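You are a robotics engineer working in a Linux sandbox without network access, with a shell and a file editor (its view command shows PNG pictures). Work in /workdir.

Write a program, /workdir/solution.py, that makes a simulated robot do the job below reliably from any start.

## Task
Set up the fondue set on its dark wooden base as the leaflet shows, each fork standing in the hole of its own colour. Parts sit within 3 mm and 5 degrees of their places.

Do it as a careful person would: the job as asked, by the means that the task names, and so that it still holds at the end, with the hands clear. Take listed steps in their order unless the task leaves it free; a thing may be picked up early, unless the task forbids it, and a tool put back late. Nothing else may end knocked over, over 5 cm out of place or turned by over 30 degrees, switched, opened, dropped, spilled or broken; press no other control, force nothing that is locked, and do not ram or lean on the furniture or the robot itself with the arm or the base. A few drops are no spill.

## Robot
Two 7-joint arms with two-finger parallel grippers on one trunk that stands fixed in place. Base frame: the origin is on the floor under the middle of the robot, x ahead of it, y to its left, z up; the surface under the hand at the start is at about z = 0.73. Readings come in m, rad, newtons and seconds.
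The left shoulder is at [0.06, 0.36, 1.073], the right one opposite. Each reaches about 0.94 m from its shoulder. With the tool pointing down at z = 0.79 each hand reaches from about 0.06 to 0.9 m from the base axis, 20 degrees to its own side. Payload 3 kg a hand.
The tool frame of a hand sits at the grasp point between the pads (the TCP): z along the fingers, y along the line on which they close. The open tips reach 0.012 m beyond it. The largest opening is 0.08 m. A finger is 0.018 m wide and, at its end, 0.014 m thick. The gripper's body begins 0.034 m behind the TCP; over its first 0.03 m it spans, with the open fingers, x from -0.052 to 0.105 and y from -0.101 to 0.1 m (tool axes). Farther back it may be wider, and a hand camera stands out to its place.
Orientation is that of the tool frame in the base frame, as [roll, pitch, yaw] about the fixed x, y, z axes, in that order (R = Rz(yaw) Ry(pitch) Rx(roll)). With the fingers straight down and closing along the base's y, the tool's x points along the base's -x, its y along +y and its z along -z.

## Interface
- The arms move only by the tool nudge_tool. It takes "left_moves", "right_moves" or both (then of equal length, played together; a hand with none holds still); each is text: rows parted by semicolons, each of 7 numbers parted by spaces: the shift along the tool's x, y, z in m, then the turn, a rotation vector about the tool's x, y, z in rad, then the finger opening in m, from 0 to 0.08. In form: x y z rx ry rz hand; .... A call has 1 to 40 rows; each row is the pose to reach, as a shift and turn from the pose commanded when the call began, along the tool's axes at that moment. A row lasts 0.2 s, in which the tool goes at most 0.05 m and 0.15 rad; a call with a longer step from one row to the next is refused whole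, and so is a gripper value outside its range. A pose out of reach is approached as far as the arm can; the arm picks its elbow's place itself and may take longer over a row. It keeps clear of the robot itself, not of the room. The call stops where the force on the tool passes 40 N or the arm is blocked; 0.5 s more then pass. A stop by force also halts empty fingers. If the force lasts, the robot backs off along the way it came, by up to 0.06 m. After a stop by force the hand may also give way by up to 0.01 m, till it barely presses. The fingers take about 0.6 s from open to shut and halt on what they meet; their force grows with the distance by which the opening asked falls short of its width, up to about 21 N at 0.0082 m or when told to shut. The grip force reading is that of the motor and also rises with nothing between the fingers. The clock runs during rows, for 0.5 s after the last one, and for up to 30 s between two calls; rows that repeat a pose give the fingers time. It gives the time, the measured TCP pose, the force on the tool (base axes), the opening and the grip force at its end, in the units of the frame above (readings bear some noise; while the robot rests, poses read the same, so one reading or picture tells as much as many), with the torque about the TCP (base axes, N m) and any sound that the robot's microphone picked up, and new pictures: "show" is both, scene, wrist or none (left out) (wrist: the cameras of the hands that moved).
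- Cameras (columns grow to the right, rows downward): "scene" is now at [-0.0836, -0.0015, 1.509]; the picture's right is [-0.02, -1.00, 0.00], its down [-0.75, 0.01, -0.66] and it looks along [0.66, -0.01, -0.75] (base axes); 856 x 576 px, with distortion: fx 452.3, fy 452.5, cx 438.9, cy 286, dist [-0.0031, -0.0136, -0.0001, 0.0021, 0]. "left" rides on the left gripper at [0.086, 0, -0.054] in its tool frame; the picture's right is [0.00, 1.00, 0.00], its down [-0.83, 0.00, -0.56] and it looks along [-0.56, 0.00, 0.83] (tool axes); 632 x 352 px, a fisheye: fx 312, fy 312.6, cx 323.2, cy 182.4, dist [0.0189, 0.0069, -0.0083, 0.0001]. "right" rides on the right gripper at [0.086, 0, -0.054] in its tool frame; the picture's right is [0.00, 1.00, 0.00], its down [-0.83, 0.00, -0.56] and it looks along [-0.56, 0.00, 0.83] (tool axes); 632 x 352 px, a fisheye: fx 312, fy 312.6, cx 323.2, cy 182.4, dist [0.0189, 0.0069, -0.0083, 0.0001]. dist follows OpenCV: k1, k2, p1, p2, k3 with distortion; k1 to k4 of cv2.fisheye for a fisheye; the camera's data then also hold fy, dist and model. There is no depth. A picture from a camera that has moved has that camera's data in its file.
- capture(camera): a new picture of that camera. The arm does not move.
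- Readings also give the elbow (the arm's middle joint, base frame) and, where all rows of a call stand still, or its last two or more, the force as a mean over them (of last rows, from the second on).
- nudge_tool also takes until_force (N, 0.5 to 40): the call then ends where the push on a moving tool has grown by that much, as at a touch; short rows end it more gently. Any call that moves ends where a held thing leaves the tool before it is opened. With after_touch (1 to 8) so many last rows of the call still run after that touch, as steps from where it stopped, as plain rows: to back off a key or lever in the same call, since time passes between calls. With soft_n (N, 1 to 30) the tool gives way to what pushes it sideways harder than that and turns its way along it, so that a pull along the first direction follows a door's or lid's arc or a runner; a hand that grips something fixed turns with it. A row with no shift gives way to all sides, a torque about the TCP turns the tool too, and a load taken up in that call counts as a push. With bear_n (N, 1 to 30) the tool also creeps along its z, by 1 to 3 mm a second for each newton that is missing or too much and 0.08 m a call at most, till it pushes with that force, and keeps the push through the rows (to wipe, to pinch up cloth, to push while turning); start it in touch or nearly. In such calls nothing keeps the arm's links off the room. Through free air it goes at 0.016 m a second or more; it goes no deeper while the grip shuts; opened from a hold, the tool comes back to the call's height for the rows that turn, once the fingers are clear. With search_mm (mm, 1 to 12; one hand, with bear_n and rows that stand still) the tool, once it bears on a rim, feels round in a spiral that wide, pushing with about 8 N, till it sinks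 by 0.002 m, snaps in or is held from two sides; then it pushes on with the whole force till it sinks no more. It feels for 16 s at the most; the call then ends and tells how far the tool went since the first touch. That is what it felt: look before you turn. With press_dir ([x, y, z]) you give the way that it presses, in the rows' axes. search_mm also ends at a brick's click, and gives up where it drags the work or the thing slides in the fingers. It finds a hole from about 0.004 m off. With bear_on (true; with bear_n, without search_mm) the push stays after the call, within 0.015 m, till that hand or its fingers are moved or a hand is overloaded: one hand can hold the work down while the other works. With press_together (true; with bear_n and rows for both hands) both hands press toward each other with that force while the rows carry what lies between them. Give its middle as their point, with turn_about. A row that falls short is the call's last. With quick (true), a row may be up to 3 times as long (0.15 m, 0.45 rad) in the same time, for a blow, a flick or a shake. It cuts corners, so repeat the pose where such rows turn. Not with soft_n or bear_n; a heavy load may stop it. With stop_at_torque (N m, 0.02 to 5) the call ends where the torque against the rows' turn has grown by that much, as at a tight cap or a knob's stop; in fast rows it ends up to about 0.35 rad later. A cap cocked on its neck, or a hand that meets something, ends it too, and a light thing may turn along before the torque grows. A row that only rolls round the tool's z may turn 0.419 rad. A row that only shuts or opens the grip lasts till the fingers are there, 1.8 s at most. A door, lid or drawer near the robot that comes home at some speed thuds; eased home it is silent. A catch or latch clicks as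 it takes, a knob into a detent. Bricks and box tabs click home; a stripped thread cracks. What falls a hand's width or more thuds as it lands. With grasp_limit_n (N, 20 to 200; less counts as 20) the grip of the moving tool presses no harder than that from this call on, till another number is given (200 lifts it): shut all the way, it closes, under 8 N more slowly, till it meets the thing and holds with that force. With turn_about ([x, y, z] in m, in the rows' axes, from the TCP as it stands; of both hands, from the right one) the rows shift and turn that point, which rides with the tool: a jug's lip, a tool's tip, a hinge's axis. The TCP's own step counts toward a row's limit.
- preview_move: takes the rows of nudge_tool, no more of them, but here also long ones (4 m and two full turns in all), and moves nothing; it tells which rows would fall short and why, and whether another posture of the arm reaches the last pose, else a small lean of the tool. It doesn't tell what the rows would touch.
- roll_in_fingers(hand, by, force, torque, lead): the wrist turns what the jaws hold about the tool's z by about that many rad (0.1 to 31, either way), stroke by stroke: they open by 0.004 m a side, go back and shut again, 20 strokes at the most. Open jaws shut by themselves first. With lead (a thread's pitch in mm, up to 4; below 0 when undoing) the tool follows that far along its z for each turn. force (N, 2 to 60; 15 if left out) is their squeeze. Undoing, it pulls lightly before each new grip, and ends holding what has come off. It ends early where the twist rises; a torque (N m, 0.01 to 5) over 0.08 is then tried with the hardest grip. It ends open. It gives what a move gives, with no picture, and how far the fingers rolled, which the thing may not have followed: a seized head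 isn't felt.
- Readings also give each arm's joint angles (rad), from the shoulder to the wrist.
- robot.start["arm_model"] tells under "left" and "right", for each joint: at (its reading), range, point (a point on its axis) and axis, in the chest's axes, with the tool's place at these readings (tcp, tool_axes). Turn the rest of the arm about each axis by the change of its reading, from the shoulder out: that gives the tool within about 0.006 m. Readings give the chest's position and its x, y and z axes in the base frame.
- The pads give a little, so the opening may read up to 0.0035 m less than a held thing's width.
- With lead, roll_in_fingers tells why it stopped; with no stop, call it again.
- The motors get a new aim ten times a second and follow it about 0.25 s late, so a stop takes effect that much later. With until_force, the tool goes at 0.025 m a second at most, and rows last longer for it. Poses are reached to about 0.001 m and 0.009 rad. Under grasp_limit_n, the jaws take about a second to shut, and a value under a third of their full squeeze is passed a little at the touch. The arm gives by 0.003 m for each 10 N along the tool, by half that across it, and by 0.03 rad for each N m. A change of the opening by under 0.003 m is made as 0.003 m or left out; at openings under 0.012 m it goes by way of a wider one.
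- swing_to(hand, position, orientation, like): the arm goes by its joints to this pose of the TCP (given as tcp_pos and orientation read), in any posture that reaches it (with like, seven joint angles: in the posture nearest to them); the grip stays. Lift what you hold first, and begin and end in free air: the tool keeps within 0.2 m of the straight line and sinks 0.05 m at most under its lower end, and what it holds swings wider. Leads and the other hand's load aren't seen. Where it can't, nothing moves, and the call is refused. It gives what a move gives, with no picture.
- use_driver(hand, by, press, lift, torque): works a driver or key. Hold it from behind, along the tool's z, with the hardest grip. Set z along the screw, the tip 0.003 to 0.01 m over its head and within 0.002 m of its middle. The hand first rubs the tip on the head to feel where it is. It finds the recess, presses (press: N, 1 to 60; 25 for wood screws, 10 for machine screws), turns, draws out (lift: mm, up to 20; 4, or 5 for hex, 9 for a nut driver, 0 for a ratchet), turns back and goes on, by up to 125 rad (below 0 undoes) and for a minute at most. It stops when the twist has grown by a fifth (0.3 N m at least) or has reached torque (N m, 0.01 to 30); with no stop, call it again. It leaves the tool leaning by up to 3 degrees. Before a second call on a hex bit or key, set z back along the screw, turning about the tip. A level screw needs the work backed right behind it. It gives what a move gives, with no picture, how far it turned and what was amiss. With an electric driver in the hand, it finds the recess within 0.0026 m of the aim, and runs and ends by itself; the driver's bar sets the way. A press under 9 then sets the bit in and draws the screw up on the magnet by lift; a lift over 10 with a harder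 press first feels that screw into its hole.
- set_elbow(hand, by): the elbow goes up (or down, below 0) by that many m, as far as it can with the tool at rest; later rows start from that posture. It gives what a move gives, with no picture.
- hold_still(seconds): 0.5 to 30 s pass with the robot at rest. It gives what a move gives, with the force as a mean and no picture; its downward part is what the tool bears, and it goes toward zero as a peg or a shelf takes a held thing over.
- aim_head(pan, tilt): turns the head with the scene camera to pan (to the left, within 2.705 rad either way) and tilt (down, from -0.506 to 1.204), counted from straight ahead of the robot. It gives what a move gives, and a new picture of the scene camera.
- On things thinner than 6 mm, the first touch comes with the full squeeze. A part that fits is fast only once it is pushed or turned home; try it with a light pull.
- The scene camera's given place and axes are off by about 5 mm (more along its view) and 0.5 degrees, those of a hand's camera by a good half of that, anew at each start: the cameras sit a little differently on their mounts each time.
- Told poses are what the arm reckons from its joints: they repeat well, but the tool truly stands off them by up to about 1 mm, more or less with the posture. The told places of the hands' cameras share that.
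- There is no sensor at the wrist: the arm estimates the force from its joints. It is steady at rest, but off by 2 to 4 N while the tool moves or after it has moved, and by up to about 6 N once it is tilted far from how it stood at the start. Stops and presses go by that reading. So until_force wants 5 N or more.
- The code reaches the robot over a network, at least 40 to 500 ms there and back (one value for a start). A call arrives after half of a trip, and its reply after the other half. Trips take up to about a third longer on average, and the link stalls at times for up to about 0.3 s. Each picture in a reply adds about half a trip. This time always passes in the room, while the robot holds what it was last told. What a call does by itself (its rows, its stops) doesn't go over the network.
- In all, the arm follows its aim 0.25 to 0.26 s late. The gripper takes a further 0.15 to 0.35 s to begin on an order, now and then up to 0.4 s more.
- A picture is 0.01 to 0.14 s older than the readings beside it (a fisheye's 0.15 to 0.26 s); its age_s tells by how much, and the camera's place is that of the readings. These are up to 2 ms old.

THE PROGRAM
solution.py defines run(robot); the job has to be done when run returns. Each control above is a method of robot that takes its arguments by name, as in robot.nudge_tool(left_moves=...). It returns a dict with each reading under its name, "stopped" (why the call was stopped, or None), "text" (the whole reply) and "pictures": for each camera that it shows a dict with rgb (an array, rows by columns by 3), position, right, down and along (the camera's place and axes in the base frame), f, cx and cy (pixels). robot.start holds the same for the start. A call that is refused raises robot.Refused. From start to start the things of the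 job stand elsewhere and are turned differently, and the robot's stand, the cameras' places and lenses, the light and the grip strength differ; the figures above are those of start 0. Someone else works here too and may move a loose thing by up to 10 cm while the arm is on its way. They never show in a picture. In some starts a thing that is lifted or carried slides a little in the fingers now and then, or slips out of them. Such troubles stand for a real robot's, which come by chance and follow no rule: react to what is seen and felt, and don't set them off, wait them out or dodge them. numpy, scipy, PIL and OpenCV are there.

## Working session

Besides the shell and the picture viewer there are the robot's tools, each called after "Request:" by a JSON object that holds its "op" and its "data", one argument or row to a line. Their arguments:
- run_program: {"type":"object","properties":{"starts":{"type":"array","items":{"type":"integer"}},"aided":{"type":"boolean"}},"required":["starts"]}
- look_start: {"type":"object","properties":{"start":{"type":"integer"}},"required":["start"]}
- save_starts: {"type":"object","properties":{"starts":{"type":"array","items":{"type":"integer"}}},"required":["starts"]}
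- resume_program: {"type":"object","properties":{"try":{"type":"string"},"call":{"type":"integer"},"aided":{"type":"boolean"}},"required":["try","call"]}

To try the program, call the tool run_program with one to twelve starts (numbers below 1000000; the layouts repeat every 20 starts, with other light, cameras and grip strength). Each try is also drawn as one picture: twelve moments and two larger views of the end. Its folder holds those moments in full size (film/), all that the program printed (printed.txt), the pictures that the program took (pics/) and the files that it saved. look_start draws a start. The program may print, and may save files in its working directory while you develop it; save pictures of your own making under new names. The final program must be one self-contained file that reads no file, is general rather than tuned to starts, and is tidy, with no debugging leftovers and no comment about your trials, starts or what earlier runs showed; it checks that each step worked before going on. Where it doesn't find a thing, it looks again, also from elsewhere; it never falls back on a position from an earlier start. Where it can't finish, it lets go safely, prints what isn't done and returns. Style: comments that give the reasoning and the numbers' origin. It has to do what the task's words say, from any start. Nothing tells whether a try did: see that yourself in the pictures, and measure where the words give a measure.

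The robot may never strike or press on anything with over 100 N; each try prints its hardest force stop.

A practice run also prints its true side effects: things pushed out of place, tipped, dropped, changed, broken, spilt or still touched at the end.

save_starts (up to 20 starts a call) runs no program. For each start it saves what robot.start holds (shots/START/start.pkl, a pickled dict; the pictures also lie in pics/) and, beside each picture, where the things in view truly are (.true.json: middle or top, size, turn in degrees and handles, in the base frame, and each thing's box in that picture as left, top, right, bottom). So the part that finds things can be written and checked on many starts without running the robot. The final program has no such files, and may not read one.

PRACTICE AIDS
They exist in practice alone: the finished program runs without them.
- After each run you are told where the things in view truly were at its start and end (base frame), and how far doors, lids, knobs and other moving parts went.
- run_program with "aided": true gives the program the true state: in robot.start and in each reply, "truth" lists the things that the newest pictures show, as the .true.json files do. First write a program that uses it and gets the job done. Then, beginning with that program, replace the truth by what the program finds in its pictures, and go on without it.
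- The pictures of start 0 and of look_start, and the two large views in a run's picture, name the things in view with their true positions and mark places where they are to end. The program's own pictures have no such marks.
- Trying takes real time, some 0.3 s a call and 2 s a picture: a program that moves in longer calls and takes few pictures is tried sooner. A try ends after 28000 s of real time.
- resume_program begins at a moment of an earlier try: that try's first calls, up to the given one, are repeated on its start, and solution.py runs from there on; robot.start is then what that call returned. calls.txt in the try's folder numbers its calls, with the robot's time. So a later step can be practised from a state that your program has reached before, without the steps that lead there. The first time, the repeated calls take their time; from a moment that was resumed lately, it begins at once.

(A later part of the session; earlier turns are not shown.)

```bash
cd /workdir && cat src/60_job.py dev/harness.py dev/lib.py dev/show.sh dev/build.sh
```

```text
# ---------------------------------------------------------------------------------------------
# The job
# ---------------------------------------------------------------------------------------------

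PARK = np.array([0.42, 0.62, 1.12])     # beside the head camera's picture, and over everything
ATTEMPTS = 5
# How far things may stand from where they are expected, as (three shifts, three turns).
BASE_FROM_AFAR = (0.008, 0.008, 0.008, 0.004, 0.004, 0.015)
BASE_FROM_NEAR = (0.002, 0.002, 0.0015, 0.004, 0.004, 0.006)
IN_FINGERS = (0.002, 0.001, 0.0015, 0.025, 0.04, 0.03)
IN_HOLDER = (0.003, 0.003, 0.001, 0.02, 0.02, 0.03)


class Job:
    def __init__(self, robot):
        self.robot = robot
        self.arms = [Arm(robot, side) for side in ("left", "right")]
        self.table = None
        self.head_error = Pose()
        self.base_seen_by = None

    # Getting about

    def park(self, arm):
        side = -arm.mirror
        goal = Pose(PARK * (1, side, 1), tool_turn(0.6 * side))
        if np.linalg.norm(arm.pose.p - goal.p) > 0.03:
            # Until the table has been seen, all is taken as full up to the parking height.
            heights = self.table.heights() if self.table else HeightMap(PARK[2] - 0.03)
            arm.run(plan_route(arm, heights, goal))

    def travel(self, arm, goal, load=None):
        """Takes a hand to `goal`, with the other one out of its way, and gives its view there."""
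        for other in self.arms:
            if other is not arm:
                self.park(other)
        arm.run(plan_route(arm, self.table.heights(), goal, load) + [goal] * 2, show=True)
        return arm.view()

    # Looking

    def head_view(self):
        for arm in self.arms:
            self.park(arm)
        view = View(self.robot.capture(camera="scene")["pictures"]["scene"])
        view.pose = view.pose @ self.head_error
        return view

    def hand_view(self, place, distance, arms=None):
        """A hand camera's view of a place given in the base's frame."""
        table = self.table
        return self.travel(*plan_viewpoint(arms or self.arms, table.heights(), table.base(place), distance))

    def survey(self):
        for arm in self.arms:
            arm.calibrate()
        view = self.head_view()
        fit = find_base(view)
        if fit.support < 0.52:
            raise Trouble("the base is not in sight")
        table = self.table = Table(fit.pose, find_leaflet(view, fit.pose))
        table.parts = ([Part(LEG, Pose(slot)) for slot in LEG_SLOTS]
                       + [Part(FORK, Pose(slot)) for slot in FORK_SLOTS])
        for kind in (CROWN, RING, COLLAR, POT, CUP):
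            table.parts.append(Part(kind))
            table.find(view, table.parts[-1])
        table.note_clutter(view)

        close = self.hand_view(BLOCK_TOP * Z, 0.25).behind(table.screens(FIXTURES))
        fit = search([close], base_marks, Guess(table.base, BASE_FROM_AFAR))
        if fit.support < 0.5:
            raise Trouble("the base's marks are not where it seemed to be")
        self.head_error = view.pose.inv() @ fit.pose @ table.base.inv() @ view.pose
        table.base = fit.pose

    def refit_base(self, view):
        """Sets the base where this view shows it. What is then measured against it in the same
        view is free of the errors of that arm and camera."""
        table = self.table
        guess = Guess(upright(table.base.p, table.base.yaw), BASE_FROM_NEAR)
        fit = search([view.behind(table.screens(FIXTURES))], base_marks, guess)
        if fit.support > 0.5 and fit.in_view > 0.08:
            table.base, self.base_seen_by = fit.pose, view.arm

    def inspect(self, view, part):
        """Measures a part in a close view; tells whether it is there."""
        table, kind = self.table, part.kind
        view, pose = view.behind(table.screens(part)), table.base @ part.pose
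        if kind.circles:
            fit = fit_loose(view, kind, pose, 0.005, 0.1)
        else:
            fit = search([view], kind.outline, Guess(pose, IN_HOLDER))
        part.pose = table.base.inv() @ fit.pose if kind.shows(view, fit) else None
        return part.pose is not None

    def seek(self, part):
        if not (part.kind.circles and self.table.find(self.head_view(), part)):
            raise Trouble(f"the {part.name} was not found")

    def assign_forks(self):
        """Gives each fork the hole whose paint is nearest to its handle's hue."""
        table, forks = self.table, self.table.of(FORK)
        view = self.hand_view(FORK_SLOTS.mean(0) + 0.06 * Z, 0.3)
        for fork in forks:
            if not self.inspect(view, fork):
                raise Trouble("a fork is not in its rack")
            colours = view.behind(table.screens(fork)).colours((table.base @ fork.pose)(FORK.patch_points))
            fork.hue = hue(np.median(colours, 0))
        view = self.hand_view(BLOCK_TOP * Z, 0.25)
        self.refit_base(view)
        view = view.behind(table.screens())
        paints = [hue(np.median(view.colours(table.base(ring_points(0.0095, BLOCK_TOP, 24, hole))), 0))
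                  for hole in FORK_HOLES]
        _, holes = linear_sum_assignment([[fork.hue @ paint for paint in paints] for fork in forks],
                                         maximize=True)
        for fork, hole in zip(forks, holes):
            fork.seat = Pose(FORK_HOLES[hole] - FORK.sink * Z)

    # Handling

    def stages(self, part):
        """Where a part may be stood on its way, so that the other hand can take it on."""
        if part.kind is not FORK:
            return []
        table = self.table
        block = [hole - FORK.sink * Z for hole in FORK_HOLES if hole[0] == part.seat.p[0]]
        return [table.base @ Pose(place) for place in [*FORK_SLOTS, *block]
                if all(np.linalg.norm(other.pose.p - place) > 0.01 for other in table.standing())]

    def approach(self, part):
        """Brings a hand over a part, where the close view confirms the planned grip."""
        table, kind, looked = self.table, part.kind, False
        for _ in range(8):
            if part.pose is None:
                self.seek(part)
            pose = table.base @ part.pose
            plan = plan_transfer(self.arms, table.heights(part), kind, pose, table.base @ part.aim,
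                                 self.stages(part))
            arm, goal = plan.arm, stand_off(kind, pose, pose @ plan.grip)[-1]
            if kind is COLLAR and arm is not self.base_seen_by and not looked:
                # In the hand it will hide base and pot, so this arm measures them beforehand.
                view = self.hand_view(0.1 * Z, 0.3, [arm])
                self.refit_base(view)
                self.inspect(view, part.rests_in)
            off = arm.pose.inv() @ goal
            if looked and np.linalg.norm(off.p) < 0.02 and np.linalg.norm(rotvec(off.R)) < 0.2:
                return plan
            arm.set_opening(kind.opening)
            view = self.travel(arm, goal)
            looked = self.inspect(view, part)
            if not looked and kind.circles:
                table.find(view, part)
        raise Trouble(f"the {part.name} is not where it seemed to be")

    def pick(self, arm, part, grip):
        """Takes a part and lifts it clear; gives its pose in the tool frame."""
        kind, pose = part.kind, self.table.base @ part.pose
        tool = pose @ grip
        clear, over = stand_off(kind, pose, tool)
        if arm.run(straight([arm.pose, over, clear, tool], 0.004), until_force=8):
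            raise Trouble(f"the fingers met something on the way down to the {part.name}")
        arm.set_opening(0.0)
        if not arm.holds(kind):
            raise Trouble(f"the fingers closed on {arm.width * 1000:.1f} mm, not on the {part.name}")
        held, part.pose = arm.pose.inv() @ pose, None
        arm.glide(arm.pose.shifted((kind.sink + 0.015) * Z), 0.008)
        if not arm.holds(kind):
            raise Trouble(f"the {part.name} slipped out")
        return held

    def see_held(self, arm, view, part, held):
        """Where a held part truly hangs; a part that has slid takes the wider search."""
        view = view.behind(self.table.screens())
        for scale in (1, 3):
            guess = Guess(arm.pose @ held, scale * np.array(IN_FINGERS), arm.pose)
            fit = search([view], part.kind.outline, guess)
            if arm.holds(part.kind) and part.kind.shows(view, fit):
                return fit.pose
        raise Trouble(f"the {part.name} is not seen in the fingers")

    def line_up(self, arm, part, held, target):
        """Lowers a held part to 4 mm over its place, steering by pictures that show both. Gives
        its pose in the tool frame, and the tool pose that takes out the last bit of error."""
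        table, kind = self.table, part.kind
        for step in range(5):
            view = arm.view()
            pose = self.see_held(arm, view, part, held)
            self.refit_base(view.behind([(pose, kind)]))
            wanted = (table.base @ target).shifted((kind.sink + (0.004 if step else 0.009)) * Z)
            if not kind.period:
                wanted.R = swing(pose.axis, wanted.axis) @ pose.R
            # The wrist sticks and then jumps by 0.01 rad, so turns under that only add noise.
            square = np.linalg.norm(rotvec(wanted.R.T @ pose.R)) < (0.01 if step < 2 else 0.02)
            if square:
                wanted.R = pose.R
            miss = (wanted.p - pose.p) * (1, 1, 0)
            if np.linalg.norm(miss) < 0.0015:
                wanted.p -= 0.3 * miss          # small shifts come out a third too long
            goal = wanted @ pose.inv() @ arm.pose
            if step == 4 or step > 1 and square and np.linalg.norm(miss) < 0.0006:
                return arm.pose.inv() @ pose, goal
            # Always arriving from above keeps the joints' play on the same side.
            arm.run(straight([arm.pose, goal.shifted(0.003 * Z), goal], 0.003) + [goal] * 2, show=True)

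    def insert(self, arm, part, held, target):
        """Carries a part to a pose in the base's frame and lowers it till it bears there."""
        table, kind = self.table, part.kind

        def gap():
            return (arm.pose @ held).p[2] - table.base(target.p)[2]

        self.travel(arm, (table.base @ target).shifted((kind.sink + 0.015) * Z) @ held.inv(),
                    held(kind.skin))
        for feel in (False, False, True):
            held, hover = self.line_up(arm, part, held, target)
            arm.run(straight([arm.pose, hover.shifted(-0.0015 * Z),
                              hover.shifted(-(kind.sink + 0.006) * Z)], 0.0015), until_force=6)
            if gap() > kind.sink / 2 and feel:
                arm.run([arm.pose] * 5, bear_n=10, search_mm=4, press_dir=list(-arm.pose.R[2]))
                arm.glide(arm.pose.shifted(0.002 * Z))
            if gap() < kind.sink / 2 + 0.001 * feel:
                arm.glide(arm.pose.shifted(0.001 * Z))      # eases the push before letting go
                part.pose = target
                return
            # A touch above the rim tells that the part hangs lower than it seemed to.
            low = max(gap() - kind.sink, 0)
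            held = held.shifted(-low * arm.pose.R[2])
            arm.glide(hover.shifted((0.008 + low) * Z), 0.005, show=True)
        raise Trouble(f"the {part.name} does not go in")

    def let_go(self, arm, part):
        """Opens and draws back; what still hangs in the fingers is first lowered till it bears."""
        if arm.holds(part.kind) and part.pose is None:
            arm.glide(arm.pose.shifted((self.table.base.p[2] - arm.pose.p[2]) * Z), 0.003, until_force=6)
        arm.set_opening(part.kind.opening)
        arm.glide(arm.pose.shifted(STAND_OFF * Z), 0.01, show=True)

    def carry(self, part):
        """One try at taking a part to its seat; a part that won't go there is put back."""
        plan = self.approach(part)
        arm, source, target = plan.arm, part.pose, self.table.base.inv() @ plan.target
        try:
            held = self.pick(arm, part, plan.grip)
            try:
                self.insert(arm, part, held, target)
            except Trouble:
                if arm.holds(part.kind):
                    self.insert(arm, part, held, source)
                raise
        finally:
            self.let_go(arm, part)
        view = arm.view()
        self.refit_base(view)
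        self.inspect(view, part)

    def fit_in(self, part):
        """Brings a part to its seat; tells whether it was then seen there."""
        for _ in range(ATTEMPTS):
            if part.seated:
                break
            try:
                self.carry(part)
            except Trouble as trouble:
                print(f"{part.name}: {trouble}")
        return part.seated

    def assemble(self):
        table = self.table
        (cup,), (crown,), (ring,), (pot,), (collar,) = map(table.of, (CUP, CROWN, RING, POT, COLLAR))
        legs = table.of(LEG)
        for part, z in ((cup, 0.0097), (crown, 0.0395), (ring, 0.0894), (pot, 0.0922), (collar, 0.1645)):
            part.seat = Pose(z * Z)
        crown.rests_in, pot.rests_in, collar.rests_in = cup, ring, pot
        for leg, hole in zip(legs, LEG_HOLES[::-1]):
            leg.seat = Pose(hole - LEG.sink * Z)
        self.assign_forks()
        forks = sorted(table.of(FORK), key=lambda fork: (fork.seat.p[0], -table.base(fork.seat.p * Y)[0]))
        for part in [cup, crown, *legs, ring, pot, collar, *forks]:
            if not self.fit_in(part):
                raise Trouble(f"the {part.name} is not in its place")


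def run(robot):
    job = Job(robot)
    try:
        job.survey()
        job.assemble()
    except Trouble as trouble:
        print(f"Not done: {trouble}")
    for arm in job.arms:
        job.park(arm)


# ======================= DEV HARNESS (not part of the final program) =======================
import pickle, time, traceback, json, os
np.set_printoptions(suppress=True, linewidth=220)
_NAMES={'burner cup':CUP,'burner crown':CROWN,'stand leg':LEG,'pot ring':RING,'cheese pot':POT,'splash collar':COLLAR,'fondue fork':FORK}
def _mm(v,n=1): return np.round(np.asarray(v,float)*1e3,n)
class _Proxy:
    def __init__(s,robot): s.r=robot; s.start=robot.start; s.Refused=robot.Refused; s.n=0; s.log=[]; s.truth=robot.start.get('truth'); s.f=open('calls.pkl','wb'); pickle.dump(('start',{},robot.start),s.f)
    def __getattr__(s,name):
        def call(**k):
            s.n+=1; r=getattr(s.r,name)(**k); pickle.dump((name,k,r),s.f); s.f.flush()
            if r.get('truth'): s.truth=r['truth']
            s.last=r
            side='left' if 'left_moves' in k else 'right' if 'right_moves' in k else None
            if side:
                o={a:b for a,b in k.items() if 'moves' not in a and a!='press_dir'}
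                extra=r['text'] if (r['stopped'] and 'as much as was asked' not in r['stopped']) or 'search_mm' in k or 'out of reach' in r['text'] or 'hear' in r['text'] or 'sound' in r['text'] else ''
                print('   #%d t%.0f %s rows %d %s -> p %s F %s w %.1f %s %s'%(s.n,r['clock'],side[0].upper(),k[side+'_moves'].count(';')+1,o,_mm(r[side+'_tcp_pos']),np.round(r[side+'_contact_force'],1),r[side+'_gripper_width']*1e3,'TOUCH' if r['stopped'] else '',extra[:420].replace('\n',' | ')),flush=True)
            else: print('   #%d %s %s'%(s.n,name,k),flush=True)
            return r
        return call
_P=None;_J=None;_V=[]
def _kind_of(outline): return getattr(outline,'__self__',None)
_search=search
_depth=[0]
def search(views,outline,guess):
    fit=_search(views,outline,guess); v=views[0]; k=_kind_of(outline)
    if v.fisheye and (k or outline is base_marks):
        name=k.name if k else 'base'; g=guess.at(np.zeros(6)); t=''
        if k and _P.truth:
            c=fit.pose(k.height/2*Z); T=[u for u in _P.truth if _NAMES.get(u['name']) is k]
            if T: u=min(T,key=lambda u:np.linalg.norm(c-u['centre'])); t='| vs truth %s tilt %.1f yaw %.1f'%(_mm(c-u['centre']),u['tilt'],u['yaw'])
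        print('      fit[%d] %s sup %.2f view %.2f p %s d %s tilt %.1f yaw %.1f %s'%(len(_V),name,fit.support,fit.in_view,_mm(fit.pose.p),_mm(fit.pose.p-g.p),np.degrees(fit.pose.tilt),np.degrees(fit.pose.yaw),t),flush=True)
        _V.append(0); pickle.dump(dict(call=_P.n,name=name,pose=(fit.pose.p,fit.pose.R),guess=(g.p,g.R),sigma=guess.sigma,frame=(guess.frame.p,guess.frame.R),cam=(v.pose.p,v.pose.R),side=getattr(v,'side',None),screens=[(p.p,p.R,so.tubes,so.boxes) for p,so in v.screens]),_FF); _FF.flush()
    return fit
_plan=plan_transfer
def plan_transfer(*a,**k):
    pl=_plan(*a,**k); print('   plan %s %s score %.2f lean %.0f target %s'%(a[2].name,pl.arm.side,pl.score,np.degrees(np.arccos(-pl.grip.axis[2])),_mm((_J.table.base.inv()@pl.target).p,0))); return pl
def _trace(name):
    f=getattr(Job,name)
    def g(s,*a,**k):
        print('%s %s'%(name.upper(),' '.join(x.name for x in a if isinstance(x,Part))),flush=True); r=f(s,*a,**k)
        if name in('carry',):
            p=[x for x in a if isinstance(x,Part)][0]
            if p.pose is not None and p.seat is not None: o=p.seat.inv()@p.pose; print('   => %s off %s tilt %.1f yaw %.1f seated %s'%(p.name,_mm(o(p.kind.height/2*Z)-p.kind.height/2*Z),np.degrees(o.tilt),np.degrees(o.yaw),p.seated))
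        return r
    setattr(Job,name,g)
for _n in('survey','seek','assign_forks','approach','pick','line_up','insert','carry','fit_in','let_go'):
    if hasattr(Job,_n): _trace(_n)
_init=Job.__init__
def _i(s,r):
    global _J; _J=s; _init(s,r)
Job.__init__=_i
_cal=Arm.calibrate
def _c(s): _cal(s); print('   calib',s.side,'%.2f'%s.mount_support,_mm(s.mount_error.p),np.round(rotvec(s.mount_error.R),4))
Arm.calibrate=_c
_T=[]
def _ti(s,*a): Exception.__init__(s,*a); _T.append('#%d %s'%(_P.n,str(a[0])[:70]))
Trouble.__init__=_ti
_run=run
def run(robot):
    global _P,_FF
    _P=_Proxy(robot); _FF=open('fits.pkl','wb'); t=time.time()
    try: _run(_P)
    except Exception: traceback.print_exc(file=__import__('sys').stdout)
    print('TROUBLES',_T); print('END calls %d real %.0f s cpu %.0f s'%(_P.n,time.time()-t,time.process_time()))
import pickle,sys,glob,json,time
from PIL import Image,ImageDraw
for f in sorted(glob.glob('/workdir/src/*.py')): exec(compile(open(f).read(),f,'exec'))
np.set_printoptions(suppress=True,linewidth=200)
def mm(v,n=1): return np.round(np.asarray(v)*1e3,n)
def matched(v,outline,pose,reach=2):
    e,n,_=edges_in_sight(v,outline,pose); P=v.project(pose(e.points)); f,w=match_edges(v,P,n,e.contrast,reach); return e,P,n,f,w
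def overlay(v,items,size=600,pad=12,box=None):
    M=[matched(v,o,p) for o,p in items]; U=np.concatenate([m[1] for m in M]) if M else []
    if box is None:
        lo,hi=(U.min(0)-pad,U.max(0)+pad) if len(U) else (np.zeros(2),np.array(v.rgb.shape[1::-1])); c=(lo+hi)/2; h=(hi-lo).max()/2; box=[int(c[0]-h),int(c[1]-h),int(c[0]-h)+int(2*h),int(c[1]-h)+int(2*h)]
    k=size/(box[2]-box[0]); im=Image.fromarray(v.rgb.astype(np.uint8)).crop(box).resize((size,int(k*(box[3]-box[1]))),Image.BICUBIC); D=ImageDraw.Draw(im)
    r=1.3 if k>1.5 else .6
    for e,P,n,f,w in M:
        for u,o in zip(P,(w>0.3)&(np.abs(np.sum((f-P)*n,1))<1)): x,y=(u+.5-box[:2])*k; D.ellipse((x-r,y-r,x+r,y+r),fill=(0,255,0) if o else (255,0,255))
    return im.rotate(180) if v.fisheye else im
def sheet(ims,cols,out='/tmp/a.png',tags=None):
    w=max(i.width for i in ims);h=max(i.height for i in ims); W=Image.new('RGB',(w*cols,h*-(-len(ims)//cols)))
    for k,i in enumerate(ims):
        if tags: ImageDraw.Draw(i).text((3,3),str(tags[k]),fill=(255,255,0))
        W.paste(i,((k%cols)*w,(k//cols)*h))
    W.save(out)
class FakeRobot:
    def __init__(s,start): s.start=start
def start_of(n): return pickle.load(open(f'/workdir/shots/{n}/start.pkl','rb'))
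def truth_of(n):
    T=[]
    for c in ['scene','left','right']:
        for t in json.load(open(f'/workdir/shots/{n}/pics/000_{c}.true.json'))['things']:
            if not any(u['name']==t['name'] and u['centre']==t['centre'] for u in T): T.append(t)
    return T
NAMES={'burner cup':CUP,'burner crown':CROWN,'stand leg':LEG,'pot ring':RING,'cheese pot':POT,'splash collar':COLLAR,'fondue fork':FORK}
def piece_fit(obs,kind,fixed=()):
    """obs: (view,pose). Joint fit of a radial and axial offset per outline piece, poses free."""
    rows=[];n=len(kind.edges(Z)); J=[];r=[];W=[];cnt=np.zeros(n)
    for oi,(v,pose) in enumerate(obs):
        eye=pose.inv()(v.pose.p)
        for pi,pc in enumerate(kind.edges(eye)):
            pc=pc.only(~kind.hides(pc.points,eye)); e,P,nn,f,w=matched(v,lambda _:pc,pose,3)
            if not len(P): continue
            d=np.sum((f-P)*nn,1); j=np.zeros((len(P),2*n+6*len(obs))); s=lambda q:np.sum((v.project(q)-P)*nn,1)/1e-5
            j[:,2*pi]=s(pose(e.points+1e-5*unit(e.outward*[1,1,0]))); j[:,2*pi+1]=s(pose(e.points+1e-5*Z))
            for a in range(6): j[:,2*n+6*oi+a]=s(pose.stepped(1e-5*np.eye(6)[a])(e.points))
            J.append(j);r.append(d);W.append(w);cnt[pi]+=len(d); rows+= [pi]*len(d)
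    J=np.concatenate(J);r=np.concatenate(r);W=np.concatenate(W);rows=np.array(rows); x=np.zeros(J.shape[1])
    sg=np.r_[np.full(2*n,.002),np.tile([.003,.003,.003,.05,.05,.05],len(obs))]; sg[list(fixed)]=1e-6
    for sc in (2,1.5,1,.7,.5,.5):
        w=W/(1+((r-J@x)/sc)**2)**2; x=np.linalg.solve(J.T@(w[:,None]*J)+np.diag(sg**-2.),J.T@(w*r))
    for pi in range(n): m=rows==pi; print('   piece',pi,'out %+.2f z %+.2f'%tuple(x[2*pi:2*pi+2]*1e3),'n',m.sum(),'sup %.2f'%np.mean(W[m]*(np.abs(r-J@x)[m]<1)),'mad %.2f'%np.median(np.abs(r-J@x)[m]))
def true_base(n):
    T=truth_of(n%20)+truth_of(n%20+20); b=[t for t in T if t['name']=='pot ring'][0]
    return upright([*b['centre'][:2],0.739],np.radians(b['yaw']))@Pose([0.33,0.018,0])
def true_things(n):
    T=[]
    for t in truth_of(n%20)+truth_of(n%20+20):
        if not any(u['name']==t['name'] and np.linalg.norm(np.subtract(u['centre'],t['centre']))<.01 for u in T): T.append(t)
    return T
def calls_of(run):
    out=[];f=open(glob.glob(f'/workdir/runs/{run}*/calls.pkl')[0],'rb')
    while True:
        try: out.append(pickle.load(f))
        except EOFError: return out
def fits_of(run):
    out=[];f=open(glob.glob(f'/workdir/runs/{run}*/fits.pkl')[0],'rb')
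    while True:
        try: out.append(pickle.load(f))
        except EOFError: return out
def pose_of(r,s): return Pose(r[s+'_tcp_pos'],Rotation.from_euler('xyz',r[s+'_orientation']).as_matrix())
def view_of(C,f):
    r=C[f['call']][2]; cam=Pose(*f['cam']); pic=min((p for k,p in r['pictures'].items()),key=lambda p:np.linalg.norm(p['position']-cam.p)); v=View(pic); v.pose=cam
    v.screens=[(Pose(p,R),Solid(t,b)) for p,R,t,b in f['screens']]; return v
KINDS={k.name:k for k in NAMES.values()}
def outline_of(f): return base_marks if f['name']=='base' else KINDS[f['name']].outline
def guess_of(f): return Guess(Pose(*f['guess']),f['sigma'],Pose(*f['frame']))
#!/bin/bash
# show.sh RUN FROM TO : log between call numbers, without good base fits
awk -v a=$2 -v b=$3 '/^   #[0-9]+/{n=substr($1,2)+0} n>=a && n<=b' /workdir/runs/$1*/printed.txt | grep -v "base sup 0.[789]\|base sup 1.00" | grep -v "^ *$" | cut -c1-${4:-175}
#!/bin/bash
# build.sh [final] : concatenates src (+ harness unless final) into solution.py
cd /workdir; cat src/*.py > solution.py; [ "$1" = final ] || cat dev/harness.py >> solution.py
python -m py_compile solution.py && wc -l solution.py
```

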